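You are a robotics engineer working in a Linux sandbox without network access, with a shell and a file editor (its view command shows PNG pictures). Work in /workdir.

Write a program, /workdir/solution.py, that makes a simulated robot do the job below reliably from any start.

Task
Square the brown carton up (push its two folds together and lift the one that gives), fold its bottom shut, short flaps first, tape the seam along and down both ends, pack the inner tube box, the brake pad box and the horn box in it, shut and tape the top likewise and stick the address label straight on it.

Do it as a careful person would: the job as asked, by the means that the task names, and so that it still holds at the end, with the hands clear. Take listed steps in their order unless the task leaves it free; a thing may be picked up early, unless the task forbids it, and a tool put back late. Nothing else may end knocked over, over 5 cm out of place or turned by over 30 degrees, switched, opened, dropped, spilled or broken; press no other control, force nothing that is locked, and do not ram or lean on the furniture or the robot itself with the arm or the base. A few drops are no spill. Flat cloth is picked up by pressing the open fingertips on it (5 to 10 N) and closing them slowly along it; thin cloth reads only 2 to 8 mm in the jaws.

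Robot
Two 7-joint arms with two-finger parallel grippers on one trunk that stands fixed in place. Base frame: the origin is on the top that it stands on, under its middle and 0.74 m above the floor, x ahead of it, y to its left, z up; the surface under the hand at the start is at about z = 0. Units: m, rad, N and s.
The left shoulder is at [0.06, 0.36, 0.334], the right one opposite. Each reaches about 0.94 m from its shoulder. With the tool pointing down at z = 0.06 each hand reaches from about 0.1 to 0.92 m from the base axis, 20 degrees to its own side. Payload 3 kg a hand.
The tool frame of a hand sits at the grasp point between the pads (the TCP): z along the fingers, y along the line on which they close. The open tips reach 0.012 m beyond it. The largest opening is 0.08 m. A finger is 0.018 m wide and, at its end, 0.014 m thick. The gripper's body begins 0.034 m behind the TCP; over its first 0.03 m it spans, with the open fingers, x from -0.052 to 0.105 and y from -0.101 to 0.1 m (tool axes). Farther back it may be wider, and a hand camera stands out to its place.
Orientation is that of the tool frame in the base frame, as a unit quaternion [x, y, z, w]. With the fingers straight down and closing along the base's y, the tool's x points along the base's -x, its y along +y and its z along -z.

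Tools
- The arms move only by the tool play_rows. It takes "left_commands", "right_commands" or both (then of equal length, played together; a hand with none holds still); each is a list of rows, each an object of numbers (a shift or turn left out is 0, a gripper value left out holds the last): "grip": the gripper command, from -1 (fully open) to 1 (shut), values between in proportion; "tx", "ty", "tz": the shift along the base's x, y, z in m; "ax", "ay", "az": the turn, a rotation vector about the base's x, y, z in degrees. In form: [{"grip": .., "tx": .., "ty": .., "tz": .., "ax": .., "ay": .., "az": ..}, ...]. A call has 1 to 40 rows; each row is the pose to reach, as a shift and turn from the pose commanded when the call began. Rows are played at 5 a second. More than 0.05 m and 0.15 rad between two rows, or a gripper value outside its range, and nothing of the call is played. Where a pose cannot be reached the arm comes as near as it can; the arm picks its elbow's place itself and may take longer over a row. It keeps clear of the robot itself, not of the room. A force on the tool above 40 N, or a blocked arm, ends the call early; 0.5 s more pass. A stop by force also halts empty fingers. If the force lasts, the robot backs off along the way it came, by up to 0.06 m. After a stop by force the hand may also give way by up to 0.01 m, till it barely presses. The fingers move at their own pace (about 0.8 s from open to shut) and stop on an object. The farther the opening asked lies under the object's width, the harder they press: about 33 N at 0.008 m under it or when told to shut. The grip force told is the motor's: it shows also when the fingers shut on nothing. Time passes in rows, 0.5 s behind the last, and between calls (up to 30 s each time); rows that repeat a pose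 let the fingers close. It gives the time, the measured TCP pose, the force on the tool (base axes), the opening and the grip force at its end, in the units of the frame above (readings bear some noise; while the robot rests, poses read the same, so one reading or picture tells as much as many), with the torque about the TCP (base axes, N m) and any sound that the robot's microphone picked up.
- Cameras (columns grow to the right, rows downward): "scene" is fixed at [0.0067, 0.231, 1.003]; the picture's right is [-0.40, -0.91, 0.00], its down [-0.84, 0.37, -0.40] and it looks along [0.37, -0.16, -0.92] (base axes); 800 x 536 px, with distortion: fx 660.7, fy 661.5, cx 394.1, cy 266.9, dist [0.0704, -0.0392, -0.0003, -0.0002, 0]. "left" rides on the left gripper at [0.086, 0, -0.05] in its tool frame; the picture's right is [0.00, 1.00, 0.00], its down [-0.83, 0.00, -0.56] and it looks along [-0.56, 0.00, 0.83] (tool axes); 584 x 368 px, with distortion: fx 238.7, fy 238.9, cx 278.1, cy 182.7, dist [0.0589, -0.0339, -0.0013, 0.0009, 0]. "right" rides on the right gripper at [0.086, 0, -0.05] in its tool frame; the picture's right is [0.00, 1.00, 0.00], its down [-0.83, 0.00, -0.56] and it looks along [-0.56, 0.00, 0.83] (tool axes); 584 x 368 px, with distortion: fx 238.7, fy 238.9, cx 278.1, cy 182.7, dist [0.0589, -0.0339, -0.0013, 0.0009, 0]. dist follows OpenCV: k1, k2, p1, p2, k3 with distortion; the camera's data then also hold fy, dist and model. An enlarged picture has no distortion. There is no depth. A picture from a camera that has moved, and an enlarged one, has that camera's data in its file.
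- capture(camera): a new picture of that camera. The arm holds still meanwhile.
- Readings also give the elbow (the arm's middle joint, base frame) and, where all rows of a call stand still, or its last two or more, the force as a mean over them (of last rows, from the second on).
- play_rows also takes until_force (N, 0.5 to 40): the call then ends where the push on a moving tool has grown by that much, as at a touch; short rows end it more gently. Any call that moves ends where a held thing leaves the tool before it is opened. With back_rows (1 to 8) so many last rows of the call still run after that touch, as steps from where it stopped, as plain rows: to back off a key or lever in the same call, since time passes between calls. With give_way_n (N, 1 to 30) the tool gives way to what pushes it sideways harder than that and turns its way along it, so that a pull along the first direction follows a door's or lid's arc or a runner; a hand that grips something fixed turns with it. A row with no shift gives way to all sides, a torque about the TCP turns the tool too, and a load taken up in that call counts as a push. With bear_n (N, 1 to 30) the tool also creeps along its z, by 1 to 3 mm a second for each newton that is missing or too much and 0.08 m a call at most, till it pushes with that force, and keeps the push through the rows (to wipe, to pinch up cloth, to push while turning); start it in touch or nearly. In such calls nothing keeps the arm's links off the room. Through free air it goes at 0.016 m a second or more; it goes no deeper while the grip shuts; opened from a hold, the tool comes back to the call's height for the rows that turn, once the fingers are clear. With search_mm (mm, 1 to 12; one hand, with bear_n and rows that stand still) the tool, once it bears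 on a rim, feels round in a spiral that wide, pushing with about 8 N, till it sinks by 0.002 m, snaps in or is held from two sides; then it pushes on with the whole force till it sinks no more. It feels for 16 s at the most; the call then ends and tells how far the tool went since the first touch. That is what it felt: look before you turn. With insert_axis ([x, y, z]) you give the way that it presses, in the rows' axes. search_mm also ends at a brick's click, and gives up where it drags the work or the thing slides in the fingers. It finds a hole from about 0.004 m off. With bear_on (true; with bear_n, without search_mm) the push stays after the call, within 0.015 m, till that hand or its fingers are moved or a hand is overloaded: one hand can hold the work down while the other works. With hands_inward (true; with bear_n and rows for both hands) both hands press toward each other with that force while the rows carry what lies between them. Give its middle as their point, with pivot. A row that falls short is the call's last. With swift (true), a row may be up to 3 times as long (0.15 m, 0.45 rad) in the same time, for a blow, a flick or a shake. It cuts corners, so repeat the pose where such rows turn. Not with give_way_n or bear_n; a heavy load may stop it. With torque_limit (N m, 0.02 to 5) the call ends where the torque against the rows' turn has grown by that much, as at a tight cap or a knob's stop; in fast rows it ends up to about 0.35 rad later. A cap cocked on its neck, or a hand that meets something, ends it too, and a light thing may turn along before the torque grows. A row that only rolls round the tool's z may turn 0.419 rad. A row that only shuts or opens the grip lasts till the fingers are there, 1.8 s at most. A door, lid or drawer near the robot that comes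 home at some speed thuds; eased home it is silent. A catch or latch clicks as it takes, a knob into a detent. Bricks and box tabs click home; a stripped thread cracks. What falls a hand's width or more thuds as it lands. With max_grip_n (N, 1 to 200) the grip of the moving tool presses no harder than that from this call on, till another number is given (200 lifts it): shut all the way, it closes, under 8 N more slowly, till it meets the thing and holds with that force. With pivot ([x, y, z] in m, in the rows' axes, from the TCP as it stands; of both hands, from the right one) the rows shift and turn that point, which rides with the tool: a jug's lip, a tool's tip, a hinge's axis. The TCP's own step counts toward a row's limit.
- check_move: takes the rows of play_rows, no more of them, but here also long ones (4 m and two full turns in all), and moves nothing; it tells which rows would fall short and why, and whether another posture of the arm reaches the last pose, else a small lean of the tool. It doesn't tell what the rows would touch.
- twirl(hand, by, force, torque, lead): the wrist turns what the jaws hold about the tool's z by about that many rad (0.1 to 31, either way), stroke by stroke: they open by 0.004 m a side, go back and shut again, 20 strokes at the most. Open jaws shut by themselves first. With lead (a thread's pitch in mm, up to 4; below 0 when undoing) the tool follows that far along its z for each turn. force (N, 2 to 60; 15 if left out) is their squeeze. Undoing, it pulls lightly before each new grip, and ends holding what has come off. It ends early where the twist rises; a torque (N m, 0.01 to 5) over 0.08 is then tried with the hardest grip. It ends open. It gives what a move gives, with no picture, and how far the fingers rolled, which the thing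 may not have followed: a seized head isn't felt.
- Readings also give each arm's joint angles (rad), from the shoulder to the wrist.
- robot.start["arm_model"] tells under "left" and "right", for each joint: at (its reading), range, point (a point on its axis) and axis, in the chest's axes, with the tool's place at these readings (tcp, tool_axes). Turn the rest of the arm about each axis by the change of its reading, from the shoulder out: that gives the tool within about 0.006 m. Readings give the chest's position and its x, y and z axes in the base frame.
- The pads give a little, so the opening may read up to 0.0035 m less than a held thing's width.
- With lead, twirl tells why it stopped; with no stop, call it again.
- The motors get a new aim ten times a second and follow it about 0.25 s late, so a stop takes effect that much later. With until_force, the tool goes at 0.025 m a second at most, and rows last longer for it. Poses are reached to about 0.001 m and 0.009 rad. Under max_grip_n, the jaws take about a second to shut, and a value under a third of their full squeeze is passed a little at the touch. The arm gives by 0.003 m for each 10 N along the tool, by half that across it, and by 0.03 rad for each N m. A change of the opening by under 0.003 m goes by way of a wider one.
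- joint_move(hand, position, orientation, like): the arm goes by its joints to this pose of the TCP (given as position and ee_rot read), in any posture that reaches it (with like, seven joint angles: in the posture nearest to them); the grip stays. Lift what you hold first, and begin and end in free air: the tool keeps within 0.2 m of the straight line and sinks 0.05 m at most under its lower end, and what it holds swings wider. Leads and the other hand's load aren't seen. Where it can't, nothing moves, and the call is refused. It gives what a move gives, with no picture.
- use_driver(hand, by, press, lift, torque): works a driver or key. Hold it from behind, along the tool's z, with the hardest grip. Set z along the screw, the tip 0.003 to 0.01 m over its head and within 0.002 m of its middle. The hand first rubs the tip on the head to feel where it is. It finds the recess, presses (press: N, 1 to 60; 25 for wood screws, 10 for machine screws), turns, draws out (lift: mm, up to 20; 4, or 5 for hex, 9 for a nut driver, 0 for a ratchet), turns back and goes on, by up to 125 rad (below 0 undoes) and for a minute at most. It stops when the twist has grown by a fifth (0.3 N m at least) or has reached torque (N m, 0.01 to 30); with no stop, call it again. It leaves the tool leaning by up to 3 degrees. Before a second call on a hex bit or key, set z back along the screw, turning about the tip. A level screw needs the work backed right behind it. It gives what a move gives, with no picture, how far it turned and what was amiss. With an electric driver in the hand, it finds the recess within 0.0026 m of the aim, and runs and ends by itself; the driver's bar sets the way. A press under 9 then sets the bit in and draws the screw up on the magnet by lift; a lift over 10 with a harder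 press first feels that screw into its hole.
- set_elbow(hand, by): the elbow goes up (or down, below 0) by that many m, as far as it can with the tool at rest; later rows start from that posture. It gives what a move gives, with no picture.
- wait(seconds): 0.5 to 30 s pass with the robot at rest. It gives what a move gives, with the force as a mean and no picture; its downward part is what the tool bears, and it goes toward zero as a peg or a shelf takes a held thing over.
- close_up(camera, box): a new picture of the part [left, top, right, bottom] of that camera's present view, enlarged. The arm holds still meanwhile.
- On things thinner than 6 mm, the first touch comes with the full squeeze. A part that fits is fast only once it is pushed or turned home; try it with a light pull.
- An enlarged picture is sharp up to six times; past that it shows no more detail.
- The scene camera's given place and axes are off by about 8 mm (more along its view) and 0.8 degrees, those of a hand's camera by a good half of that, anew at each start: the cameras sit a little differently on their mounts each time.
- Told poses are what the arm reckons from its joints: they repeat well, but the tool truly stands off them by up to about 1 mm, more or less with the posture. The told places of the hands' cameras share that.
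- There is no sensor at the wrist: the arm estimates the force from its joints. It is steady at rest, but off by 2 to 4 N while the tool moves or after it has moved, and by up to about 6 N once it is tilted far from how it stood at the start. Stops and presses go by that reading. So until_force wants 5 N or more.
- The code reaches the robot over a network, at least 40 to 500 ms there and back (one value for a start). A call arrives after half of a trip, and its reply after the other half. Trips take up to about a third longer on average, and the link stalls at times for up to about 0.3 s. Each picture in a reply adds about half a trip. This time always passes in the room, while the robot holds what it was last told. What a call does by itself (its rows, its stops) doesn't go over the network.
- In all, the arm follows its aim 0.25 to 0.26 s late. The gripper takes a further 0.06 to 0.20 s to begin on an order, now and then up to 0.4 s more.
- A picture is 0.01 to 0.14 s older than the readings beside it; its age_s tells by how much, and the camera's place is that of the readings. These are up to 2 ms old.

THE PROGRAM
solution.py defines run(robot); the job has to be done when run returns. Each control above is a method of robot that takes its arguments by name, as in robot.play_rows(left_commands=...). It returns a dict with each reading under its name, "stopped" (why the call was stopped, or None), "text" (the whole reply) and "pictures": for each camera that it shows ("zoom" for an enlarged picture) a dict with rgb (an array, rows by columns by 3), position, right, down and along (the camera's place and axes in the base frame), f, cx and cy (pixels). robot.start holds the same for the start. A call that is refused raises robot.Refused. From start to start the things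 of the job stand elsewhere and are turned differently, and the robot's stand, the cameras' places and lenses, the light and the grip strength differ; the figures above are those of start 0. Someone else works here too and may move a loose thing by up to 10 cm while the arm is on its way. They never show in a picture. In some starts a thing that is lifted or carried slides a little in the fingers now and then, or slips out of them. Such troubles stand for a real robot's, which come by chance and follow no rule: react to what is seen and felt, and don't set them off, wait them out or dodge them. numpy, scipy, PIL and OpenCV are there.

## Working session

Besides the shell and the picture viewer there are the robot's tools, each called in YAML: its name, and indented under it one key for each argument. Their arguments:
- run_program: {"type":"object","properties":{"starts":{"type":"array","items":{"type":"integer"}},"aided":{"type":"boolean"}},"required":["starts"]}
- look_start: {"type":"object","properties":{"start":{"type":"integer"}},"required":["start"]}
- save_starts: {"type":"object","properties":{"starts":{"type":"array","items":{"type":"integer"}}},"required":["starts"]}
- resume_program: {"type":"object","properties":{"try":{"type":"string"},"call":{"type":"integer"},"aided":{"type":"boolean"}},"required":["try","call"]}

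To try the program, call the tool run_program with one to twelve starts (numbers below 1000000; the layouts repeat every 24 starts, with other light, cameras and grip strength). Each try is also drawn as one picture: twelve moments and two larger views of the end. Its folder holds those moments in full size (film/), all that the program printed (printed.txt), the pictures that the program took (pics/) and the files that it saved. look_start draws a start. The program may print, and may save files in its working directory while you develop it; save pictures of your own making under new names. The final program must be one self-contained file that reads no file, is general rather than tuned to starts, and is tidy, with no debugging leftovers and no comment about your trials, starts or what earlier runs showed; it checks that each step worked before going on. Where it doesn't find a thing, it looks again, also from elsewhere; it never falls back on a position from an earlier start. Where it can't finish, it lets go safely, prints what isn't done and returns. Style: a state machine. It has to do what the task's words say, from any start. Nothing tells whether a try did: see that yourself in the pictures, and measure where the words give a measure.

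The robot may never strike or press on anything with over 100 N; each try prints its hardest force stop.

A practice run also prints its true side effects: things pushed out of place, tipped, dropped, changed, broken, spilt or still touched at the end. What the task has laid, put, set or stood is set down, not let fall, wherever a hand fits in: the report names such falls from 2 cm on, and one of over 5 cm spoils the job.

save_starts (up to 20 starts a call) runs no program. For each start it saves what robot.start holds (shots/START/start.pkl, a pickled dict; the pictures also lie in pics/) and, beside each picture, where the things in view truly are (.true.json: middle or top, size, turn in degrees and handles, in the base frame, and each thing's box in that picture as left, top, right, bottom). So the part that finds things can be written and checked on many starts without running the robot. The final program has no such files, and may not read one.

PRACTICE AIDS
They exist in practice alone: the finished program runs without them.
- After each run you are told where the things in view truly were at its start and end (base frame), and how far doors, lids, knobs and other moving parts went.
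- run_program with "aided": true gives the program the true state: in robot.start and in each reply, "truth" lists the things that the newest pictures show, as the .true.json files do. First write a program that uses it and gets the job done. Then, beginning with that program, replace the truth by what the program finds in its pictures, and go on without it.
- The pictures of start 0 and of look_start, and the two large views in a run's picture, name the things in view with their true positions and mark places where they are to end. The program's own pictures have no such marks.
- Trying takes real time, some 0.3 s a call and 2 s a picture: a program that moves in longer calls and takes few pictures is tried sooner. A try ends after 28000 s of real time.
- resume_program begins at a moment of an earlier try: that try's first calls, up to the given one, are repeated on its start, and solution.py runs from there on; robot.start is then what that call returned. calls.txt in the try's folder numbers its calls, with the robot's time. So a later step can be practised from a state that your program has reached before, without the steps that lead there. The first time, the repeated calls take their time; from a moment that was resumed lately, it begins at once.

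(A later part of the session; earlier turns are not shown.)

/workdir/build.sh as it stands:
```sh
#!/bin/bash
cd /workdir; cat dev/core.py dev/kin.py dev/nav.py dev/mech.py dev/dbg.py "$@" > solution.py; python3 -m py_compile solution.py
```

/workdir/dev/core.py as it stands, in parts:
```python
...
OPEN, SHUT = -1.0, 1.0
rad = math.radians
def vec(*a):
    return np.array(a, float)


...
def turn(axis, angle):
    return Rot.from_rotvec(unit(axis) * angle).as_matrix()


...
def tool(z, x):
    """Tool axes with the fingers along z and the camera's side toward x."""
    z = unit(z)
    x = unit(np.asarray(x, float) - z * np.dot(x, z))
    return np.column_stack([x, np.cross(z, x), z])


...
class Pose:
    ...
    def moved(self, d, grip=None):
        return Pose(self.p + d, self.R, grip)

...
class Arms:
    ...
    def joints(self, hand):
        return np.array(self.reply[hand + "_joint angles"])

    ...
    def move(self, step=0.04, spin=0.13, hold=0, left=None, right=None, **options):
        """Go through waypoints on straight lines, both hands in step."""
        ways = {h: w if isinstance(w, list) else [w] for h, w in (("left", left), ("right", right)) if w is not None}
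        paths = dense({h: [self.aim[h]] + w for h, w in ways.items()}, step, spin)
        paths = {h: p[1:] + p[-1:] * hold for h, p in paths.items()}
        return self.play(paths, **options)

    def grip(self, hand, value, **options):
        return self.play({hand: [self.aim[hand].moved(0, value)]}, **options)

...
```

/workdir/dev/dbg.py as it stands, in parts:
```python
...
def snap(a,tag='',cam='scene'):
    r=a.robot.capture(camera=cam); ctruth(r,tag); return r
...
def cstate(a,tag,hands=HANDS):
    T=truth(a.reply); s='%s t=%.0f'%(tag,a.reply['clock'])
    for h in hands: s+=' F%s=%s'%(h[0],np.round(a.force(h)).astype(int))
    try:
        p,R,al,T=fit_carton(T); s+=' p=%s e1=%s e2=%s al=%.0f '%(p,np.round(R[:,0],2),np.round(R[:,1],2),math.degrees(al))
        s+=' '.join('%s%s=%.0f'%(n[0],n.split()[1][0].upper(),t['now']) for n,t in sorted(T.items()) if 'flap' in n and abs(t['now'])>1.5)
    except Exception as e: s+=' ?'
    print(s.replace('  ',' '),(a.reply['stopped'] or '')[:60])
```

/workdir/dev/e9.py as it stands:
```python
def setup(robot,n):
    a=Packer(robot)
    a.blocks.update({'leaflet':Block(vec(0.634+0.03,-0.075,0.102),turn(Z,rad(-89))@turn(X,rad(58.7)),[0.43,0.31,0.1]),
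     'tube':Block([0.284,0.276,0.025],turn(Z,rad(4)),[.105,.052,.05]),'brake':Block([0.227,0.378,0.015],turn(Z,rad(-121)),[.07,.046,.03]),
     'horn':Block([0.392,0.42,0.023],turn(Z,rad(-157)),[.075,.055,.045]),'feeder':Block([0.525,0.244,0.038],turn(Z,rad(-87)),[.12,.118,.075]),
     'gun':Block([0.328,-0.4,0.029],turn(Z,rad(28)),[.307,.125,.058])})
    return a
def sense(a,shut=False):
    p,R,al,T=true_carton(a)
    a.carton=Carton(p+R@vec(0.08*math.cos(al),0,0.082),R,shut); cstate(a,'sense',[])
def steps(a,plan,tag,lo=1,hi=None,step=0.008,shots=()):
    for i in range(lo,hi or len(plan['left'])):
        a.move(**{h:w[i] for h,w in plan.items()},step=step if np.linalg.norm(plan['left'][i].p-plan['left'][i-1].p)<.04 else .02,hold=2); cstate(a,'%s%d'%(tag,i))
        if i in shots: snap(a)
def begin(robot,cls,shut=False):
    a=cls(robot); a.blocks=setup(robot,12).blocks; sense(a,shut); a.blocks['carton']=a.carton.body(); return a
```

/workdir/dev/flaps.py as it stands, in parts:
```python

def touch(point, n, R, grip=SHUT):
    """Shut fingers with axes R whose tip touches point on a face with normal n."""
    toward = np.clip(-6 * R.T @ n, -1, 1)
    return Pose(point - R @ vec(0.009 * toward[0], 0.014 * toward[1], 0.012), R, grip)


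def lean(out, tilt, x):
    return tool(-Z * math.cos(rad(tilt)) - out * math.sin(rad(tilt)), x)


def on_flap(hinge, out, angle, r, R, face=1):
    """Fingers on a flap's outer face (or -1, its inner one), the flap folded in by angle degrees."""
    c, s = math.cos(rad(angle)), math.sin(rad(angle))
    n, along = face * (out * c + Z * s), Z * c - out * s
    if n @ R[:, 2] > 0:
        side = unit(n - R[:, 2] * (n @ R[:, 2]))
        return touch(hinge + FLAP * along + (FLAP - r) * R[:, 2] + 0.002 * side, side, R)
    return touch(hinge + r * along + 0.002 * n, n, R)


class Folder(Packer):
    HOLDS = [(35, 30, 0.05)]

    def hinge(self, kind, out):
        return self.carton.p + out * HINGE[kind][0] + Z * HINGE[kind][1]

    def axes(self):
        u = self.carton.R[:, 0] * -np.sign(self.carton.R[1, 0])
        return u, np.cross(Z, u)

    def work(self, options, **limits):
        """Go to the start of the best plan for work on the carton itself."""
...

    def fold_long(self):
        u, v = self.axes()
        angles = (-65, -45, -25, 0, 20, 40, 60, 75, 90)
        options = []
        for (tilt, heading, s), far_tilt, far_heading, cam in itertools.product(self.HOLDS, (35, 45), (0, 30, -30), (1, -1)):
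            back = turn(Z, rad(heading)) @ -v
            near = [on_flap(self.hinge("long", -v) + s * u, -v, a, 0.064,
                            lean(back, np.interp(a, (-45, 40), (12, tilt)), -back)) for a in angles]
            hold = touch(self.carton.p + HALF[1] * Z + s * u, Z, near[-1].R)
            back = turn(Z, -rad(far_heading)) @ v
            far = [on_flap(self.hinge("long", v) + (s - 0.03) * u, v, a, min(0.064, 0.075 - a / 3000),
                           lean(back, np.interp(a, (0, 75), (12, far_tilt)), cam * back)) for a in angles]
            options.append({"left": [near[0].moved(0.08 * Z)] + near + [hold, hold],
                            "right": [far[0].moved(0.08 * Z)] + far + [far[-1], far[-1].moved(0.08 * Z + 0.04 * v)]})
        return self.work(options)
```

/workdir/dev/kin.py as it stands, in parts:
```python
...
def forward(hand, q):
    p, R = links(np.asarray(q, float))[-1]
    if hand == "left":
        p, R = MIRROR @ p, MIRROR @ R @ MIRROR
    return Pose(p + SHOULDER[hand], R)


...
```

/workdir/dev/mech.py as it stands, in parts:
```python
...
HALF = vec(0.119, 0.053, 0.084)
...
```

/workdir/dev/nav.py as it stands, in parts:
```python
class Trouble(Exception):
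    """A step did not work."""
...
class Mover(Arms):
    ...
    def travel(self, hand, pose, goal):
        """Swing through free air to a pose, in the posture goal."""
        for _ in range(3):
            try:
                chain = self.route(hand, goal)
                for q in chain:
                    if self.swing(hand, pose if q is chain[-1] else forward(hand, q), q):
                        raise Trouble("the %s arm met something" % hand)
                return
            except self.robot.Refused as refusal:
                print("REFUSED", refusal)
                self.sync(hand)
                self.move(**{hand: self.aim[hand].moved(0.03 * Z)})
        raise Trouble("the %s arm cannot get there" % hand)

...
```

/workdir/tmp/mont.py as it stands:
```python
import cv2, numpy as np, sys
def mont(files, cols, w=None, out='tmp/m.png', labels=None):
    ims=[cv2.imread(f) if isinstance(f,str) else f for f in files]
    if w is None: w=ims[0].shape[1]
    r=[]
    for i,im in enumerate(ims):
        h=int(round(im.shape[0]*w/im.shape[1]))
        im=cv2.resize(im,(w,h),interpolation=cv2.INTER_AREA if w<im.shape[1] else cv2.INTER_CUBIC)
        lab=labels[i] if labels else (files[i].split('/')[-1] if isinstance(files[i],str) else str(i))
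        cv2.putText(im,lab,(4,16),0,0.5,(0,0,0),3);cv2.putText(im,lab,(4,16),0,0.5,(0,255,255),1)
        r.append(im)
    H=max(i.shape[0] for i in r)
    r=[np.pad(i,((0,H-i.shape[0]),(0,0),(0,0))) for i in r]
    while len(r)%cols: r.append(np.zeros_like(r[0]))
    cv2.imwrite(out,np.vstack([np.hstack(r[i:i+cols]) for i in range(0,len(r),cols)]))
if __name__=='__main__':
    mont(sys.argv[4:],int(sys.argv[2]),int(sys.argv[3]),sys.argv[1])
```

resume_program:
  try: "runs/025_start12"
  call: 82
  aided: true

```text
start 12: the program ran to its end; ended at 215 s after 27 calls; force stops 7, the hardest at 53 N; side effects: pc carton back bottom is still touched; pc carton front bottom is still touched; picture: runs/027_start12/film.png
truly, at the start (base frame, m): brown carton middle [0.371, 0.019, 0.002], turned -94.0 degrees; inner tube box middle [0.284, 0.276, 0.025], turned 4.0 degrees; brown carton inside top [0.327, 0.022, 0.084], turned -94.0 degrees; brake pad box middle [0.227, 0.378, 0.015], turned -121.0 degrees; horn box middle [0.392, 0.42, 0.023], turned -157.0 degrees; address label middle [0.499, 0.243, 0.075], turned -87.0 degrees; carton leaflet middle [0.634, -0.075, 0.133], turned -89.0 degrees; brown carton front top flap middle [0.462, 0.014, 0.002], turned to 0.0 degrees (shut 90.0, open 0.0); brown carton left top flap middle [0.461, 0.049, 0.008], turned to 0.0 degrees (shut 90.0, open 0.0); brown carton back top flap middle [0.452, -0.146, 0.011], turned to 0.0 degrees (shut 90.0, open 0.0); brown carton left wall middle [0.373, 0.054, 0.008], turned to 2.0 degrees (shut 90.0, open 0.0); brown carton back wall middle [0.361, -0.14, 0.011], turned to 178.0 degrees (shut 90.0, open 0.0); label feeder middle [0.525, 0.244,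 0.038], turned -87.0 degrees; brown carton left bottom flap middle [0.286, 0.06, 0.008], turned to 0.0 degrees (shut 90.0, open 0.0); brown carton front bottom flap middle [0.28, 0.025, 0.002], turned to 0.0 degrees (shut 90.0, open 0.0); brown carton back bottom flap middle [0.27, -0.134, 0.011], turned to 0.0 degrees (shut 90.0, open 0.0)
truly, at the end (base frame, m): brown carton middle [0.235, -0.034, 0.131], turned -70.0 degrees; inner tube box middle [0.284, 0.276, 0.025], turned 4.0 degrees; brown carton inside top [0.295, -0.009, 0.198], turned -70.0 degrees; brake pad box middle [0.227, 0.378, 0.015], turned -121.0 degrees; horn box middle [0.392, 0.42, 0.023], turned -157.0 degrees; brown carton front bottom flap middle [0.213, -0.039, 0.22], turned to 6.9 degrees (shut 90.0, open 0.0); brown carton back bottom flap middle [0.35, 0.014, 0.266], turned to 6.7 degrees (shut 90.0, open 0.0); brown carton back wall middle [0.381, 0.022, 0.18], turned to 90.1 degrees (shut 90.0, open 0.0); brown carton right bottom flap middle [0.317, -0.085, 0.218], turned to 67.3 degrees (shut 90.0, open 0.0); brown carton left bottom flap middle [0.263, 0.064, 0.211], turned to 69.4 degrees (shut 90.0, open 0.0); brown carton right wall middle [0.349, -0.115, 0.16], turned to 89.9 degrees (shut 90.0, open 0.0); brown carton left wall middle [0.268, 0.104, 0.152], turned to 89.9 degrees (shut 90.0, open 0.0); brown carton back top flap middle [0.408, 0.029, 0.093], turned to -1.0 degrees (shut 90.0, open 0.0); brown carton front top flap middle [0.262, -0.027, 0.044], turned to -0.5 degrees (shut 90.0, open 0.0); brown carton right top flap middle [0.374, -0.109, 0.076], turned to -0.0 degrees (shut 90.0, open 0.0); brown carton left top flap middle [0.293, 0.11, 0.068], turned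 to 0.0 degrees (shut 90.0, open 0.0)
truly, parts that move: brown carton front top flap turns from 90 (shut) to 0 (open) degrees: 0 at the start, -1.4 to 1.7 on the way, -0.5 at the end; brown carton left top flap turns from 90 (shut) to 0 (open) degrees: 0 at the start, 0 to 0 on the way, 0 at the end; brown carton back top flap turns from 90 (shut) to 0 (open) degrees: 0 at the start, -1 to 1.3 on the way, -1 at the end; brown carton left wall turns from 90 (shut) to 0 (open) degrees: 2 at the start, 2 to 89.9 on the way, 89.9 at the end; brown carton back wall turns from 90 (shut) to 0 (open) degrees: 178 at the start, 90.1 to 178 on the way, 90.1 at the end; brown carton left bottom flap turns from 90 (shut) to 0 (open) degrees: 0 at the start, 0 to 70.2 on the way, 69.4 at the end; brown carton front bottom flap turns from 90 (shut) to 0 (open) degrees: 0 at the start, -50.1 to 6.9 on the way, 6.9 at the end; brown carton back bottom flap turns from 90 (shut) to 0 (open) degrees: 0 at the start, -50.6 to 6.7 on the way, 6.7 at the end
=193 Fl=[0 0 1] Fr=[ 1 -2 0] p=[0.199 0.009 0.132] e1=[-0.01 -1.  -0. ] e2=[ 0. 0. -1.] al=88 bB=-51 fB=-50 lB=70 rB=66 
lo2 t=195 Fl=[-1 -1 0] Fr=[1 0 0] p=[0.198 0.009 0.132] e1=[-0.01 -1.  -0. ] e2=[ 0. 0. -1.] al=88 bB=-46 fB=-46 lB=70 rB=66 
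lo3 t=197 Fl=[-1 0 -1] Fr=[ 1 0 -1] p=[0.196 0.011 0.132] e1=[ 0.05 -1.  0.01] e2=[-0.  -0.01 -1. ] al=82 bB=-28 fB=-26 lB=70 rB=66 
lo4 t=199 Fl=[-3 -1 0] Fr=[ 2 1 -1] p=[0.198 0.006 0.132] e1=[ 0.03 -1.  0. ] e2=[ 0. 0. -1.] al=87 bB=-2 fB=-2 lB=69 rB=66 
lo5 t=201 Fl=[-27 -4  1] Fr=[26 4 1] p=[0.198 0.004 0.131] e1=[-0.01 -1.  0. ] e2=[ 0. -0. -1.] al=90 bB=6 fB=7 lB=69 rB=66 
lo6 t=202 Fl=[-11 -2  0] Fr=[12 4 0] p=[ 0.198 -0.001 0.132] e1=[ 0.03 -1.  0. ] e2=[ 0. -0. -1.] al=90 bB=6 fB=7 lB=69 rB=66 stopped in row 3 (left hand): the force on the tool passed i
 C[0.198, 0.002, 0.132] yaw-89.0 tilt90 sz[0.23, 0.101, 0.004] bBf=5 fBf=6 rBf=66 bw=90 lBf=69 rw=89 lw=89 btf=0 ftf=1 rtf=0 ltf=0
lo7 t=204 Fl=[-12 -2  0] Fr=[10 4 0] p=[0.197 0.  0.132] e1=[ 0.03 -1.  -0. ] e2=[ 0. 0. -1.] al=90 bB=6 fB=7 lB=69 rB=66 stopped in row 4 (right hand): the force on the tool passed 
lo8 t=206 Fl=[-10 -2  0] Fr=[11 4 -1] p=[ 0.198 -0.002 0.132] e1=[ 0.05 -1.  0. ] e2=[ 0. -0. -1.] al=90 bB=6 fB=7 lB=69 rB=67 stopped in row 4 (left hand): the force on the tool passed i
lo9 t=207 Fl=[-10 -3  1] Fr=[ 9 4 -1] p=[ 0.199 -0.004 0.133] e1=[ 0.07 -1.  0. ] e2=[-0. -0. -1.] al=90 bB=6 fB=7 lB=69 rB=67 stopped in row 4 (left hand): the force on the tool passed i
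 C[0.199, -0.004, 0.132] yaw-86.0 tilt90 sz[0.23, 0.101, 0.004] bBf=6 fBf=6 rBf=66 bw=90 lBf=69 rw=89 lw=89 ftf=-1 btf=1 rtf=0 ltf=0
press t=208 Fl=[-11 -3  0] Fr=[11 5 -1] p=[ 0.203 -0.006 0.131] e1=[ 0.09 -1.  0. ] e2=[ 0.03 0.  -1. ] al=90 bB=6 fB=7 fT=2 lB=69 rB=67 stopped in row 2 (left hand): the force on the tool passed i
slide t=210 Fl=[-10 -2 -1] Fr=[11 2 -1] p=[ 0.212 -0.008 0.133] e1=[ 0.11 -0.99 -0. ] e2=[ 0.03 0.01 -1. ] al=90 bB=6 fB=7 lB=69 rB=67 stopped in row 6 (left hand): the force on the tool passed i
open t=213 Fl=[-5 -3 0] Fr=[4 2 1] p=[ 0.225 -0.035 0.132] e1=[ 0.3 -0.96 0. ] e2=[ 0.05 0.01 -1. ] al=90 bB=6 fB=7 lB=69 rB=67 stopped in row 3 (left hand): the force on the tool passed i
 C[0.234, -0.034, 0.131] yaw-70.0 tilt73 sz[0.23, 0.101, 0.004] fBf=6 bBf=6 bw=90 rBf=67 lBf=69 rw=89 lw=89 btf=-1 ftf=0 rtf=0 ltf=0
right off t=214 Fl=[-31 -15 -12] Fr=[31 17 11] p=[ 0.234 -0.034 0.132] e1=[ 0.35 -0.94 0.03] e2=[ 0.29 0.07 -0.96] al=90 bB=7 fB=7 lB=69 rB=67
```

```bash
cd /workdir
python3 - <<'EOF'
s=open('dev/flaps.py').read()
i=s.index('def touch('); j=s.index('def lean(')
s=s[:i]+'''def touch(point, n, R, finger=0):
    """A hand with axes R whose tip touches point on a face with normal n: shut, or open with one finger (1 or -1)."""
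    toward = np.clip(-6 * R.T @ n, -1, 1)
    y = 0.047 * finger + 0.007 * toward[1] if finger else 0.014 * toward[1]
    return Pose(point - R @ vec(0.009 * toward[0], y, 0.012), R, OPEN if finger else SHUT)


'''+s[j:]
s=s.replace("R, face=1):","R, face=1, finger=0):").replace("side, side, R)","side, side, R, finger)").replace("0.002 * n, n, R)","0.002 * n, n, R, finger)")
i=s.index('    def fold_long(')
s=s[:i]+'''    def fold_long(self):
        u, v = self.axes()
        top = self.carton.p + HALF[1] * Z
        angles = (-70, -45, -25, 0, 20, 40, 60, 75, 90)
        options = []
        for (tilt, heading, s), far_tilt, far_heading, far_s in itertools.product(self.HOLDS, (35, 45), (0, 25, -25), (-0.02, 0.05)):
            R = lean(-v, 6, -v)
            press = Pose(top - 0.05 * v - 0.005 * Z - R @ vec(0.009, 0, 0.012), R, OPEN)
            back = turn(Z, -rad(far_heading)) @ v
            far = [on_flap(self.hinge("long", v) + far_s * u, v, a, min(0.064, 0.075 - a / 4000),
                           lean(back, np.interp(a, (-20, 70), (5, far_tilt)), back)) for a in angles]
            back = turn(Z, rad(heading)) @ -v
            near = []
            for a in angles:
                R = lean(back, np.interp(a, (-20, 70), (0, tilt)), back)
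                near.append(on_flap(self.hinge("long", -v) + (s - 0.04) * u, -v, a, min(0.064, 0.075 - a / 5000), R,
                                    finger=np.sign(R[:, 1] @ -v)))
            left = [press.moved(0.08 * Z), press] + [press] * len(far) + [press.moved(0.11 * Z), near[0].moved(0.08 * Z)] + near
            right = [far[0].moved(0.08 * Z)] * 2 + far
            right += [far[-1]] * (len(left) - len(right)) + [far[-1].moved(0.08 * Z + 0.04 * v)]
            options.append({"left": left + [near[-1]], "right": right})
        return self.work(options)
'''
s=s.replace("HOLDS = [(35, 30, 0.05)]","HOLDS = [(25, 30, 0.055)]")
open('dev/flaps.py','w').write(s)
s=open('dev/e9.py').read()
s=s.replace("cstate(a,'%s%d'%(tag,i))","cstate(a,'%s%d'%(tag,i))\n        if a.reply['stopped']: raise Trouble('stop')")
s=s.replace("a.move(**{h:w[i] for h,w in plan.items()},step=step if np.linalg.norm(plan['left'][i].p-plan['left'][i-1].p)<.04 else .02,hold=2)","a.move(**{h:w[i] for h,w in plan.items() if w[i] is not w[i-1]},step=step if max(np.linalg.norm(w[i].p-w[i-1].p) for w in plan.values())<.09 else .02,hold=2)")
open('dev/e9.py','w').write(s)
s=open('dev/dbg.py').read()
s=s.replace("s+=' p=%s e1=%s e2=%s al=%.0f '%(p,np.round(R[:,0],2),np.round(R[:,1],2),math.degrees(al))","c=p+R@vec(0.08*math.cos(al),0,0.002+.08*math.sin(al)); k=np.abs(R[2]).argmax(); s+=' c=%s yaw%.1f up%s%d:%.0f al=%.0f '%(np.round(1e3*c).astype(int),math.degrees(math.atan2(R[1,0],R[0,0])),'+-'[int(R[2,k]<0)],k,math.degrees(math.acos(min(1,abs(R[2,k])))),math.degrees(al))")
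open('dev/dbg.py','w').write(s)
EOF
cat > dev/x3.py <<'EOF'
def main(robot):
    a=begin(robot,Folder); a.blocks['carton'].size[2]+=.12;  a.blocks['carton'].size[1]-=.03; a.blocks['carton'].p[2]-=.015
    a.grip('left',OPEN)
    plan=a.fold_long(); snap(a,cam='left')
    steps(a,plan,'lo',hi=len(plan['left'])-1,shots=(1,10))
    a.move(left=a.aim['left'].moved(-0.003*Z),hold=2); cstate(a,'press')
    a.move(right=plan['right'][-1],step=0.02); snap(a); cstate(a,'right off')
EOF
./build.sh dev/flaps.py dev/e9.py dev/x3.py && time python3 tmp/dry.py 12 runs/025_start12 35 | cut -c1-200 | grep -v '^lo[0-9]'
```

```text
sense t=159 c=[281  5 132] yaw-90.6 up-1:0 al=88 bB=-51 fB=-50 lB=70 rB=66 
approach #10 26 apart 23 arms 27 |l self 26@34/38 pole 49@34/38 hand at carton 37 |r self 28@14/38 joints 70@16/38 hand at carton 26
 C[0.199, 0.009, 0.132] yaw-90.0 tilt90 sz[0.23, 0.101, 0.004] rBf=66 lBf=70 bBf=-50 fBf=-50 lw=87 rw=87 bw=92 ltf=0 rtf=0 btf=0 ftf=0
 C[0.199, 0.009, 0.132] yaw-90.0 tilt90 sz[0.23, 0.101, 0.004] rBf=66 lBf=70 bBf=-50 fBf=-50 lw=87 rw=87 bw=92 ltf=0 rtf=0 btf=0 ftf=0
 C[0.199, 0.009, 0.132] yaw-90.0 tilt90 sz[0.23, 0.101, 0.004] rBf=66 lBf=70 bBf=-50 fBf=-50 lw=87 rw=87 bw=92 ltf=0 rtf=0 btf=0 ftf=0
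press t=62 Fl=[-1 0 0] Fr=[ 2 1 -1] c=[281  5 132] yaw-90.6 up-1:0 al=88 bB=-51 fB=-50 lB=70 rB=66 
 C[0.199, 0.009, 0.132] yaw-90.0 tilt90 sz[0.23, 0.101, 0.004] rBf=66 lBf=70 bBf=-50 fBf=-50 lw=87 rw=87 bw=92 ltf=0 rtf=0 btf=0 ftf=0
right off t=64 Fl=[-1 0 0] Fr=[ 2 1 -1] c=[281  5 132] yaw-90.6 up-1:0 al=88 bB=-51 fB=-50 lB=70 rB=66 
real	0m6.001s
user	0m5.626s
sys	0m0.418s
```

```bash
cd /workdir && python3 - <<'EOF'
s=open('dev/flaps.py').read()
s=s.replace("top - 0.05 * v - 0.005 * Z","top - 0.05 * v - 0.018 * Z").replace("R = lean(-v, 6, -v)","R = lean(-v, 0, -v)")
s=s.replace("v, a, min(0.064, 0.075 - a / 4000),","v, a, np.interp(a, (-45, 60), (0.074, 0.054)),")
open('dev/flaps.py','w').write(s)
EOF
./build.sh dev/flaps.py dev/e9.py dev/x3.py && time python3 tmp/dry.py 12 runs/025_start12 35 | cut -c1-200 | grep -v '^lo[0-9]' | head -2
```

```text
sense t=159 c=[281  5 132] yaw-90.6 up-1:0 al=88 bB=-51 fB=-50 lB=70 rB=66 
approach #10 15 apart 15 arms 15 |l self 27@34/38 pole 38@34/38 hand at carton 37 |r self 28@16/38 joints 67@16/38 hand at carton 25
real	0m4.206s
user	0m4.038s
sys	0m0.304s
```

resume_program:
  try: "runs/025_start12"
  call: 82
  aided: true

```text
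start 12: the program ran to its end; ended at 239 s after 40 calls; force stops 0; side effects: pc carton back bottom is still touched; pc carton front bottom is still touched; picture: runs/028_start12/film.png
truly, at the start (base frame, m): brown carton middle [0.371, 0.019, 0.002], turned -94.0 degrees; inner tube box middle [0.284, 0.276, 0.025], turned 4.0 degrees; brown carton inside top [0.327, 0.022, 0.084], turned -94.0 degrees; brake pad box middle [0.227, 0.378, 0.015], turned -121.0 degrees; horn box middle [0.392, 0.42, 0.023], turned -157.0 degrees; address label middle [0.499, 0.243, 0.075], turned -87.0 degrees; carton leaflet middle [0.634, -0.075, 0.133], turned -89.0 degrees; brown carton front top flap middle [0.462, 0.014, 0.002], turned to 0.0 degrees (shut 90.0, open 0.0); brown carton left top flap middle [0.461, 0.049, 0.008], turned to 0.0 degrees (shut 90.0, open 0.0); brown carton back top flap middle [0.452, -0.146, 0.011], turned to 0.0 degrees (shut 90.0, open 0.0); brown carton left wall middle [0.373, 0.054, 0.008], turned to 2.0 degrees (shut 90.0, open 0.0); brown carton back wall middle [0.361, -0.14, 0.011], turned to 178.0 degrees (shut 90.0, open 0.0); label feeder middle [0.525, 0.244, 0.038], turned -87.0 degrees; brown carton left bottom flap middle [0.286, 0.06, 0.008], turned to 0.0 degrees (shut 90.0, open 0.0); brown carton front bottom flap middle [0.28, 0.025, 0.002], turned to 0.0 degrees (shut 90.0, open 0.0); brown carton back bottom flap middle [0.27, -0.134, 0.011], turned to 0.0 degrees (shut 90.0, open 0.0)
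truly, at the end (base frame, m): brown carton middle [0.223, 0.011, 0.131], turned -89.0 degrees; inner tube box middle [0.284, 0.276, 0.025], turned 4.0 degrees; brown carton inside top [0.305, 0.013, 0.175], turned -89.0 degrees; brake pad box middle [0.227, 0.378, 0.015], turned -121.0 degrees; horn box middle [0.392, 0.42, 0.023], turned -157.0 degrees; address label middle [0.499, 0.243, 0.075], turned -87.0 degrees; brown carton right bottom flap middle [0.308, -0.064, 0.178], turned to 89.5 degrees (shut 90.0, open 0.0); brown carton front bottom flap middle [0.26, 0.012, 0.199], turned to 64.7 degrees (shut 90.0, open 0.0); brown carton back bottom flap middle [0.347, 0.011, 0.185], turned to 84.6 degrees (shut 90.0, open 0.0); brown carton right wall middle [0.308, -0.105, 0.131], turned to 89.1 degrees (shut 90.0, open 0.0); brown carton left bottom flap middle [0.303, 0.088, 0.178], turned to 89.3 degrees (shut 90.0, open 0.0); brown carton back wall middle [0.387, 0.012, 0.13], turned to 90.9 degrees (shut 90.0, open 0.0); brown carton right top flap middle [0.307, -0.105, 0.043], turned to -0.0 degrees (shut 90.0, open 0.0); brown carton left wall middle [0.303, 0.129, 0.131], turned to 89.1 degrees (shut 90.0, open 0.0); brown carton front top flap middle [0.219, 0.011, 0.04], turned to -5.9 degrees (shut 90.0, open 0.0); brown carton back top flap middle [0.379, 0.012, 0.04], turned to 10.7 degrees (shut 90.0, open 0.0)
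truly, parts that move: brown carton front top flap turns from 90 (shut) to 0 (open) degrees: 0 at the start, -5.9 to 5 on the way, -5.9 at the end; brown carton left top flap turns from 90 (shut) to 0 (open) degrees: 0 at the start, 0 to 0 on the way, 0 at the end; brown carton back top flap turns from 90 (shut) to 0 (open) degrees: 0 at the start, -0.5 to 11.9 on the way, 10.7 at the end; brown carton left wall turns from 90 (shut) to 0 (open) degrees: 2 at the start, 2 to 90.9 on the way, 89.1 at the end; brown carton back wall turns from 90 (shut) to 0 (open) degrees: 178 at the start, 89.1 to 178 on the way, 90.9 at the end; brown carton left bottom flap turns from 90 (shut) to 0 (open) degrees: 0 at the start, 0 to 104.3 on the way, 89.3 at the end; brown carton front bottom flap turns from 90 (shut) to 0 (open) degrees: 0 at the start, -76 to 65.1 on the way, 64.7 at the end; brown carton back bottom flap turns from 90 (shut) to 0 (open) degrees: 0 at the start, -50.6 to 88.5 on the way, 84.6 at the end
 131] yaw-90.5 up-1:0 al=88 bB=-50 fB=-51 lB=102 rB=101 
lo3 t=199 Fl=[-1 -1 4] Fr=[ 0 0 -1] c=[281  4 131] yaw-90.5 up-1:0 al=88 bB=-47 fB=-51 lB=102 rB=101 
lo4 t=201 Fl=[-2 -1 3] Fr=[3 0 2] c=[280  4 131] yaw-90.4 up-1:0 al=88 bB=-26 fB=-51 lB=102 rB=101 
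lo5 t=203 Fl=[-2 -1 2] Fr=[4 1 2] c=[280  4 131] yaw-90.4 up-1:0 al=88 bB=-2 fB=-51 lB=102 rB=101 
lo6 t=205 Fl=[-2 -1 3] Fr=[ 3 -1 4] c=[280  4 131] yaw-90.4 up-1:0 al=88 bB=18 fB=-51 lB=102 rB=101 
lo7 t=207 Fl=[-2 -2 3] Fr=[2 0 4] c=[280  4 131] yaw-90.4 up-1:0 al=88 bB=37 fB=-50 lB=102 rB=101 
lo8 t=208 Fl=[-5 -2 4] Fr=[6 5 2] c=[275  3 132] yaw-90.8 up-1:0 al=88 bB=52 fB=-50 fT=4 lB=102 rB=101 
lo9 t=210 Fl=[-9 1 -2] Fr=[12 -8 26] c=[273  4 131] yaw-90.5 up-1:0 al=88 bB=57 fB=-50 fT=4 lB=104 rB=104 
lo10 t=212 Fl=[-2 1 3] Fr=[4 1 8] c=[271 10 131] yaw-89.5 up-1:0 al=91 bB=86 fB=-50 fT=5 lB=101 rB=102 
 C[0.189, 0.008, 0.131] yaw-89.0 tilt90 sz[0.23, 0.101, 0.004] bBf=86 lBf=101 rBf=101 bw=89 fBf=-50 rw=90 lw=90 ftf=4 btf=0 rtf=0
lo11 t=214 Fl=[0 0 0] Fr=[3 1 7] c=[270  9 131] yaw-89.5 up-1:0 al=91 bB=86 fB=-50 fT=5 lB=90 rB=90 
lo12 t=217 Fl=[-1 -1 0] Fr=[2 1 6] c=[270  9 131] yaw-89.5 up-1:0 al=91 bB=87 fB=-50 fT=5 lB=90 rB=90 
lo13 t=220 Fl=[-6 0 9] Fr=[3 2 5] c=[279  9 132] yaw-89.8 up-1:0 al=91 bB=88 bT=3 fB=-76 lB=90 rB=90 
lo14 t=222 Fl=[-6 0 5] Fr=[3 1 5] c=[284 10 131] yaw-88.7 up-1:0 al=89 bB=88 bT=4 fB=-53 lB=90 rB=90 
lo15 t=224 Fl=[-6 -2 5] Fr=[3 2 4] c=[289 10 131] yaw-87.4 up-1:0 al=88 bB=88 bT=6 fB=-36 fT=-3 lB=90 rB=90 
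lo16 t=227 Fl=[-3 0 1] Fr=[2 1 4] c=[296 11 131] yaw-85.6 up-1:0 al=88 bB=88 bT=7 fB=-14 lB=90 rB=90 
lo17 t=228 Fl=[-3 -1 1] Fr=[1 0 4] c=[296 11 131] yaw-85.5 up-1:0 al=88 bB=88 bT=7 fB=3 lB=90 rB=90 
lo18 t=230 Fl=[-4 0 1] Fr=[1 0 4] c=[297 10 131] yaw-85.3 up-1:0 al=88 bB=88 bT=6 fB=24 lB=90 rB=90 
lo19 t=232 Fl=[-6 -3 7] Fr=[2 2 3] c=[297 11 131] yaw-85.6 up-1:0 al=88 bB=88 bT=6 fB=45 lB=90 rB=90 
lo20 t=234 Fl=[-7 -2 12] Fr=[2 1 3] c=[304 14 131] yaw-87.4 up-1:1 al=88 bB=88 bT=12 fB=55 fT=-5 lB=90 rB=90 
lo21 t=235 Fl=[-4 6 29] Fr=[1 1 3] c=[304 13 131] yaw-88.2 up-1:0 al=88 bB=88 bT=11 fB=64 fT=-5 lB=90 rB=90 
press t=237 Fl=[-5 9 33] Fr=[2 1 3] c=[305 12 131] yaw-88.3 up-1:0 al=89 bB=88 bT=11 fB=65 fT=-6 lB=90 rB=90 
 C[0.223, 0.011, 0.131] yaw-89.0 tilt90 sz[0.23, 0.101, 0.004] rBf=89 fBf=64 bBf=84 rw=89 lBf=89 bw=90 rtf=0 lw=89 ftf=-5 btf=10
right off t=238 Fl=[-3 5 34] Fr=[ 0 1 -1] c=[305 12 131] yaw-88.7 up-1:0 al=89 bB=85 bT=11 fB=65 fT=-6 lB=89 rB=90
```

```bash
cd /workdir; head -12 runs/028_start12/printed.txt | cut -c1-180
```

```text
sense t=159 c=[281  5 132] yaw-90.6 up-1:0 al=88 bB=-51 fB=-50 lB=70 rB=66 
approach #10 15 apart 15 arms 15 |l self 27@34/38 pole 38@34/38 hand at carton 37 |r self 28@16/38 joints 67@16/38 hand at carton 25
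REFUSED it found no way there; nothing moved
REFUSED it found no way there; nothing moved
 C[0.199, 0.009, 0.132] yaw-90.0 tilt90 sz[0.23, 0.101, 0.004] fBf=-50 bBf=-50 lBf=70 rBf=66 bw=92 lw=87 rw=87 ftf=0 ltf=0 rtf=0
lo1 t=194 Fl=[-1 -1 4] Fr=[0 2 1] c=[281  4 131] yaw-90.5 up-1:0 al=88 bB=-51 fB=-51 lB=101 rB=101 
 C[0.199, 0.008, 0.131] yaw-90.0 tilt90 sz[0.23, 0.101, 0.004] fBf=-50 lBf=101 rBf=101 bBf=-50 bw=92 lw=87 rw=87 ftf=0 ltf=0 rtf=0
lo2 t=197 Fl=[-1 0 4] Fr=[0 0 0] c=[281  4 131] yaw-90.5 up-1:0 al=88 bB=-50 fB=-51 lB=102 rB=101 
lo3 t=199 Fl=[-1 -1 4] Fr=[ 0 0 -1] c=[281  4 131] yaw-90.5 up-1:0 al=88 bB=-47 fB=-51 lB=102 rB=101 
lo4 t=201 Fl=[-2 -1 3] Fr=[3 0 2] c=[280  4 131] yaw-90.4 up-1:0 al=88 bB=-26 fB=-51 lB=102 rB=101 
lo5 t=203 Fl=[-2 -1 2] Fr=[4 1 2] c=[280  4 131] yaw-90.4 up-1:0 al=88 bB=-2 fB=-51 lB=102 rB=101 
lo6 t=205 Fl=[-2 -1 3] Fr=[ 3 -1 4] c=[280  4 131] yaw-90.4 up-1:0 al=88 bB=18 fB=-51 lB=102 rB=101 
```

```bash
cd /workdir && ls runs/028_start12/film runs/028_start12/pics; python3 tmp/mont.py tmp/m.png 2 640 $(ls runs/028_start12/pics/*left.png | tail -1) $(ls runs/028_start12/pics/*scene.png | tail -3)
```

```text
runs/028_start12/film:
00_159s.png
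01_159s.png
02_159s.png
03_168s.png
04_182s.png
05_193s.png
06_205s.png
07_212s.png
08_224s.png
09_237s.png
10_239s.png
11_239s.png

runs/028_start12/pics:
109_scene.json
109_scene.png
110_scene.json
110_scene.png
125_left.json
125_left.png
128_scene.json
128_scene.png
139_scene.json
139_scene.png
155_scene.json
155_scene.png
```

View /workdir/tmp/m.png

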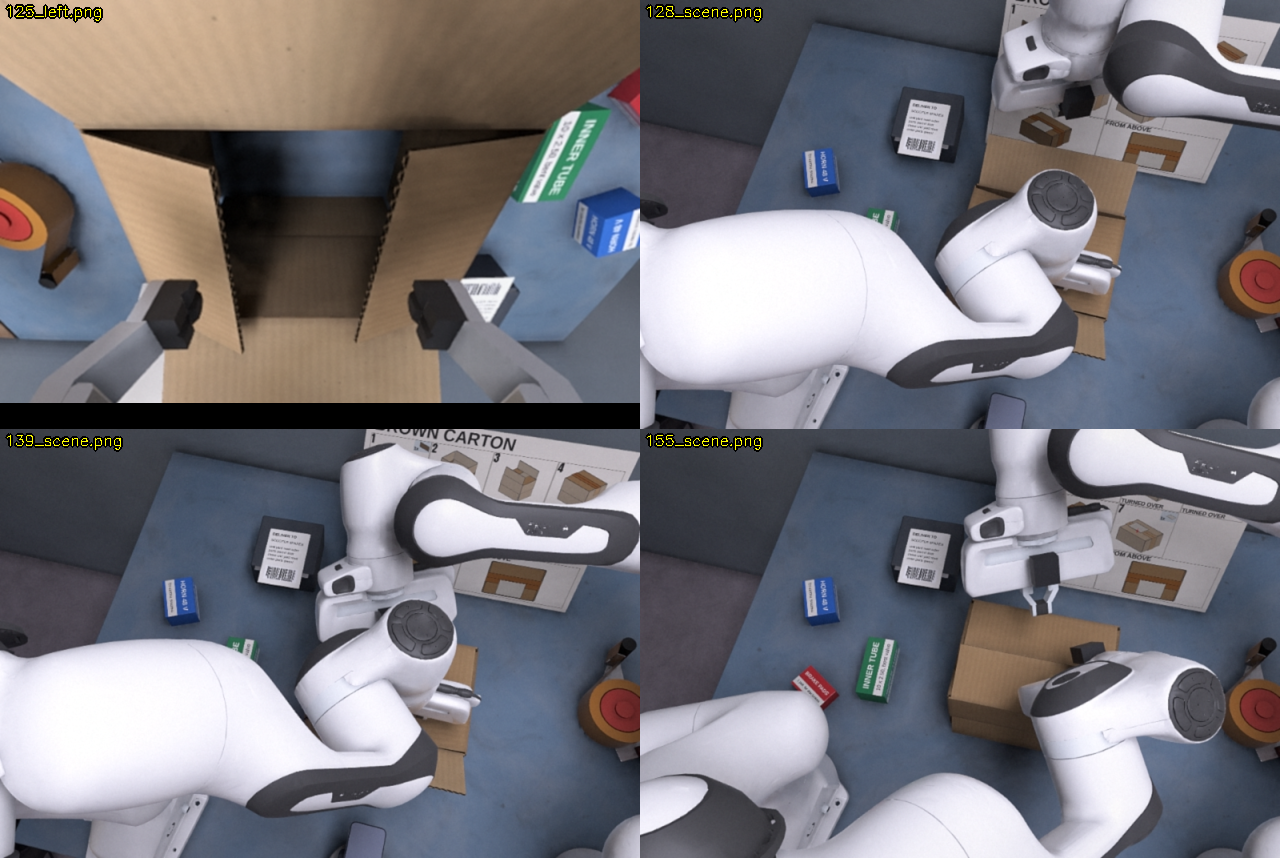

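```bash
cd /workdir && python3 - <<'EOF'
s=open('dev/flaps.py').read()
i=s.index('    def fold_long(')
s=s[:i]+'''    def fold_long(self):
        u, v = self.axes()
        top = self.carton.p + HALF[1] * Z
        angles = (-75, -45, -25, 0, 20, 40, 60, 75, 90)
        options = []
        for (tilt, heading, s), far_tilt, far_heading, far_s in itertools.product(self.HOLDS, (35, 45), (0, 25, -25), (-0.02, 0.03)):
            press = Pose(top - 0.055 * v - 0.006 * Z, tool(-Z, -v), OPEN)
            back = turn(Z, -rad(far_heading)) @ v
            far = [on_flap(self.hinge("long", v) + far_s * u, v, a, np.interp(a, (-45, 60), (0.072, 0.054)),
                           lean(back, np.interp(a, (-20, 70), (5, far_tilt)), back)) for a in angles]
            far[0] = far[0].moved(0.01 * v + 0.01 * Z, SHUT)
            back = turn(Z, rad(heading)) @ -v
            near = [on_flap(self.hinge("long", -v) + s * u, -v, min(a, 87), np.interp(a, (-45, 60), (0.07, 0.06)),
                            lean(back, np.interp(a, (-20, 70), (0, tilt)), back)) for a in angles]
            near[0] = near[0].moved(-0.01 * v + 0.01 * Z, SHUT)
            hold = Pose(top + s * u + 0.003 * Z - near[-1].R @ vec(0.009, 0, 0.012), near[-1].R, SHUT)
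            left = ([press.moved(0.08 * Z)] + [press] * 6 + [press.moved(0.01 * Z)] * 2 + [press.moved(0.02 * Z)] * 2
                    + [press.moved(0.11 * Z), near[0].moved(0.08 * Z, SHUT)] + near + [hold, hold.moved(0, OPEN)])
            right = [far[0].moved(0.08 * Z)] * 2 + far[:-1] + [far[-1].moved(-0.004 * Z)]
            right += right[-1:] * (len(left) - len(right)) + [far[-1].moved(0.08 * Z + 0.04 * v)]
            options.append({"left": left + left[-1:], "right": right})
        return self.work(options)
'''
open('dev/flaps.py','w').write(s)
s=open('dev/nav.py').read()
s=s.replace('print("REFUSED", refusal)','print("REFUSED", hand, self.joints(hand), q, forward(hand, self.joints(hand)).p, forward(hand, q).p, refusal)')
open('dev/nav.py','w').write(s)
EOF
sed -i 's/moved(-0.003\*Z),hold=2); cstate(a,.press/moved(-0.007*Z),step=0.002,hold=2); cstate(a,'"'"'press/' dev/x3.py; sed -i 's/,shots=(1,10)//' dev/x3.py
./build.sh dev/flaps.py dev/e9.py dev/x3.py && time python3 tmp/dry.py 12 runs/025_start12 35 | cut -c1-200 | grep -v '^lo[0-9]' | head -2
```

```text
sense t=159 c=[281  5 132] yaw-90.6 up-1:0 al=88 bB=-51 fB=-50 lB=70 rB=66 
approach #10 25 apart 26 arms 31 |l self 25@36/42 pole 38@27/42 hand at carton 39 |r self 30@17/42 carton 85@17/42 hand at carton 23
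real	0m5.830s
user	0m5.445s
sys	0m0.540s
```

resume_program:
  try: "runs/025_start12"
  call: 82
  aided: true

```text
start 12: the program ran to its end; ended at 251 s after 37 calls; force stops 0; side effects: pc carton back bottom is still touched; pc carton front bottom is still touched; picture: runs/029_start12/film.png
truly, at the start (base frame, m): brown carton middle [0.371, 0.019, 0.002], turned -94.0 degrees; inner tube box middle [0.284, 0.276, 0.025], turned 4.0 degrees; brown carton inside top [0.327, 0.022, 0.084], turned -94.0 degrees; brake pad box middle [0.227, 0.378, 0.015], turned -121.0 degrees; horn box middle [0.392, 0.42, 0.023], turned -157.0 degrees; address label middle [0.499, 0.243, 0.075], turned -87.0 degrees; carton leaflet middle [0.634, -0.075, 0.133], turned -89.0 degrees; brown carton front top flap middle [0.462, 0.014, 0.002], turned to 0.0 degrees (shut 90.0, open 0.0); brown carton left top flap middle [0.461, 0.049, 0.008], turned to 0.0 degrees (shut 90.0, open 0.0); brown carton back top flap middle [0.452, -0.146, 0.011], turned to 0.0 degrees (shut 90.0, open 0.0); brown carton left wall middle [0.373, 0.054, 0.008], turned to 2.0 degrees (shut 90.0, open 0.0); brown carton back wall middle [0.361, -0.14, 0.011], turned to 178.0 degrees (shut 90.0, open 0.0); label feeder middle [0.525, 0.244, 0.038], turned -87.0 degrees; brown carton left bottom flap middle [0.286, 0.06, 0.008], turned to 0.0 degrees (shut 90.0, open 0.0); brown carton front bottom flap middle [0.28, 0.025, 0.002], turned to 0.0 degrees (shut 90.0, open 0.0); brown carton back bottom flap middle [0.27, -0.134, 0.011], turned to 0.0 degrees (shut 90.0, open 0.0)
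truly, at the end (base frame, m): brown carton middle [0.176, 0.051, 0.131], turned -103.0 degrees; inner tube box middle [0.284, 0.276, 0.025], turned 4.0 degrees; brown carton inside top [0.255, 0.033, 0.176], turned -103.0 degrees; brake pad box middle [0.227, 0.378, 0.015], turned -121.0 degrees; horn box middle [0.392, 0.42, 0.023], turned -157.0 degrees; address label middle [0.499, 0.243, 0.075], turned -87.0 degrees; brown carton right bottom flap middle [0.24, -0.045, 0.178], turned to 89.7 degrees (shut 90.0, open 0.0); brown carton back bottom flap middle [0.294, 0.018, 0.182], turned to 89.6 degrees (shut 90.0, open 0.0); brown carton right wall middle [0.229, -0.084, 0.131], turned to 87.6 degrees (shut 90.0, open 0.0); brown carton back wall middle [0.334, 0.009, 0.132], turned to 92.4 degrees (shut 90.0, open 0.0); brown carton front bottom flap middle [0.213, 0.043, 0.196], turned to 70.1 degrees (shut 90.0, open 0.0); brown carton left bottom flap middle [0.27, 0.105, 0.179], turned to 89.7 degrees (shut 90.0, open 0.0); brown carton right top flap middle [0.229, -0.084, 0.044], turned to -0.0 degrees (shut 90.0, open 0.0); brown carton back top flap middle [0.334, 0.009, 0.04], turned to -0.2 degrees (shut 90.0, open 0.0); brown carton left wall middle [0.28, 0.144, 0.132], turned to 87.6 degrees (shut 90.0, open 0.0); brown carton front top flap middle [0.178, 0.051, 0.04], turned to 2.6 degrees (shut 90.0, open 0.0)
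truly, parts that move: brown carton front top flap turns from 90 (shut) to 0 (open) degrees: 0 at the start, 0 to 2.9 on the way, 2.6 at the end; brown carton left top flap turns from 90 (shut) to 0 (open) degrees: 0 at the start, 0 to 0 on the way, 0 at the end; brown carton back top flap turns from 90 (shut) to 0 (open) degrees: 0 at the start, -0.9 to 0.9 on the way, -0.2 at the end; brown carton left wall turns from 90 (shut) to 0 (open) degrees: 2 at the start, 2 to 90.7 on the way, 87.6 at the end; brown carton back wall turns from 90 (shut) to 0 (open) degrees: 178 at the start, 89.3 to 178 on the way, 92.4 at the end; brown carton left bottom flap turns from 90 (shut) to 0 (open) degrees: 0 at the start, 0 to 100.8 on the way, 89.7 at the end; brown carton front bottom flap turns from 90 (shut) to 0 (open) degrees: 0 at the start, -50.5 to 86.9 on the way, 70.1 at the end; brown carton back bottom flap turns from 90 (shut) to 0 (open) degrees: 0 at the start, -50.7 to 90 on the way, 89.6 at the end
280  4 131] yaw-90.3 up-1:0 al=88 bB=-51 fB=-50 lB=101 rB=101 
lo3 t=206 Fl=[-1 -1 5] Fr=[2 1 0] c=[280  4 131] yaw-90.3 up-1:0 al=88 bB=-48 fB=-50 lB=101 rB=101 
lo4 t=208 Fl=[-2 -2 6] Fr=[2 0 1] c=[280  4 131] yaw-90.2 up-1:0 al=88 bB=-27 fB=-50 lB=101 rB=101 
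lo5 t=210 Fl=[-2 -1 6] Fr=[ 4 -1 3] c=[280  4 131] yaw-90.2 up-1:0 al=88 bB=-2 fB=-50 lB=101 rB=101 
lo6 t=212 Fl=[-2 -1 6] Fr=[3 2 2] c=[280  4 131] yaw-90.2 up-1:0 al=88 bB=18 fB=-50 lB=101 rB=101 
lo7 t=213 Fl=[-2 -2 2] Fr=[4 1 3] c=[279  4 131] yaw-90.3 up-1:0 al=88 bB=36 fB=-50 lB=93 rB=93 
lo8 t=215 Fl=[-5 -1 5] Fr=[7 3 1] c=[269  1 132] yaw-89.7 up-1:0 al=88 bB=48 fB=-50 fT=2 lB=92 rB=92 
lo9 t=217 Fl=[-1 -1 0] Fr=[ 1 -2 5] c=[268  3 131] yaw-89.7 up-1:0 al=89 bB=66 fB=-50 fT=3 lB=88 rB=89 
lo10 t=218 Fl=[-1 -1 0] Fr=[ 2 -2 8] c=[266  9 131] yaw-89.4 up-1:0 al=91 bB=90 fB=-50 fT=3 lB=90 rB=90 
lo11 t=221 Fl=[ 0 -1 1] Fr=[ 2 -2 8] c=[266  9 131] yaw-89.4 up-1:0 al=91 bB=90 fB=-50 fT=3 lB=90 rB=90 
lo12 t=224 Fl=[0 0 0] Fr=[ 2 -1 8] c=[266  9 131] yaw-89.4 up-1:0 al=91 bB=90 fB=-50 fT=3 lB=90 rB=90 
lo13 t=228 Fl=[0 0 1] Fr=[ 2 -1 9] c=[266  9 131] yaw-89.4 up-1:0 al=91 bB=90 fB=-50 fT=3 lB=90 rB=90 
lo14 t=230 Fl=[-3 0 2] Fr=[ 3 0 10] c=[266  9 131] yaw-89.3 up-1:0 al=91 bB=90 fB=-34 fT=2 lB=90 rB=90 
lo15 t=232 Fl=[-3 -1 -1] Fr=[3 0 9] c=[266  9 131] yaw-89.3 up-1:0 al=91 bB=90 fB=-17 fT=2 lB=90 rB=90 
lo16 t=234 Fl=[-3 0 0] Fr=[ 3 -1 9] c=[266  9 131] yaw-89.3 up-1:0 al=91 bB=90 fB=10 lB=90 rB=90 
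lo17 t=236 Fl=[-4 0 1] Fr=[3 0 9] c=[266  9 131] yaw-89.3 up-1:0 al=91 bB=90 fB=29 lB=90 rB=90 
lo18 t=238 Fl=[-5 0 3] Fr=[4 0 9] c=[267  9 131] yaw-89.3 up-1:0 al=91 bB=90 fB=46 lB=90 rB=90 
lo19 t=240 Fl=[-5 0 3] Fr=[5 0 8] c=[267  9 131] yaw-89.2 up-1:0 al=90 bB=90 fB=63 lB=90 rB=90 
lo20 t=241 Fl=[-5 0 2] Fr=[4 0 8] c=[267  9 131] yaw-88.8 up-1:0 al=90 bB=90 fB=76 lB=90 rB=90 
lo21 t=243 Fl=[-3 3 3] Fr=[4 0 8] c=[267  8 131] yaw-89.0 up-1:0 al=91 bB=90 fB=87 lB=90 rB=90 
lo22 t=244 Fl=[0 0 2] Fr=[1 1 8] c=[266  8 131] yaw-89.0 up-1:0 al=91 bB=90 fB=68 lB=90 rB=90 
lo23 t=246 Fl=[ 4 -4 4] Fr=[-4 6 7] c=[257 30 131] yaw-102.5 up-1:0 al=88 bB=90 fB=66 lB=90 rB=90 
press t=248 Fl=[ 4 1 13] Fr=[-4 5 7] c=[256 30 131] yaw-102.6 up-1:0 al=88 bB=90 fB=70 lB=90 rB=90 
 C[0.176, 0.051, 0.131] yaw-103.0 tilt90 sz[0.23, 0.101, 0.004] rBf=89 bBf=89 rw=87 bw=92 fBf=70 lBf=89 rtf=0 btf=0 lw=87 ftf=2
right off t=250 Fl=[ 1 3 14] Fr=[-2 2 -1] c=[255 30 131] yaw-102.6 up-1:0 al=88 bB=90 fB=70 fT=3 lB=90 rB=90
```

```bash
cd /workdir; head -5 runs/029_start12/printed.txt | cut -c1-250
```

```text
sense t=159 c=[281  5 132] yaw-90.6 up-1:0 al=88 bB=-51 fB=-50 lB=70 rB=66 
approach #10 25 apart 26 arms 31 |l self 25@36/42 pole 38@27/42 hand at carton 39 |r self 30@17/42 carton 85@17/42 hand at carton 23
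 C[0.198, 0.009, 0.132] yaw-90.0 tilt90 sz[0.23, 0.101, 0.004] fBf=-50 lBf=70 bBf=-50 rBf=66 lw=87 rw=87 bw=92 ftf=0 ltf=0 rtf=0
lo1 t=200 Fl=[-1 -1 5] Fr=[ 0 -1 -1] c=[280  4 131] yaw-90.3 up-1:0 al=88 bB=-51 fB=-50 lB=101 rB=101 
lo2 t=204 Fl=[-1 -1 5] Fr=[2 1 1] c=[280  4 131] yaw-90.3 up-1:0 al=88 bB=-51 fB=-50 lB=101 rB=101 
```

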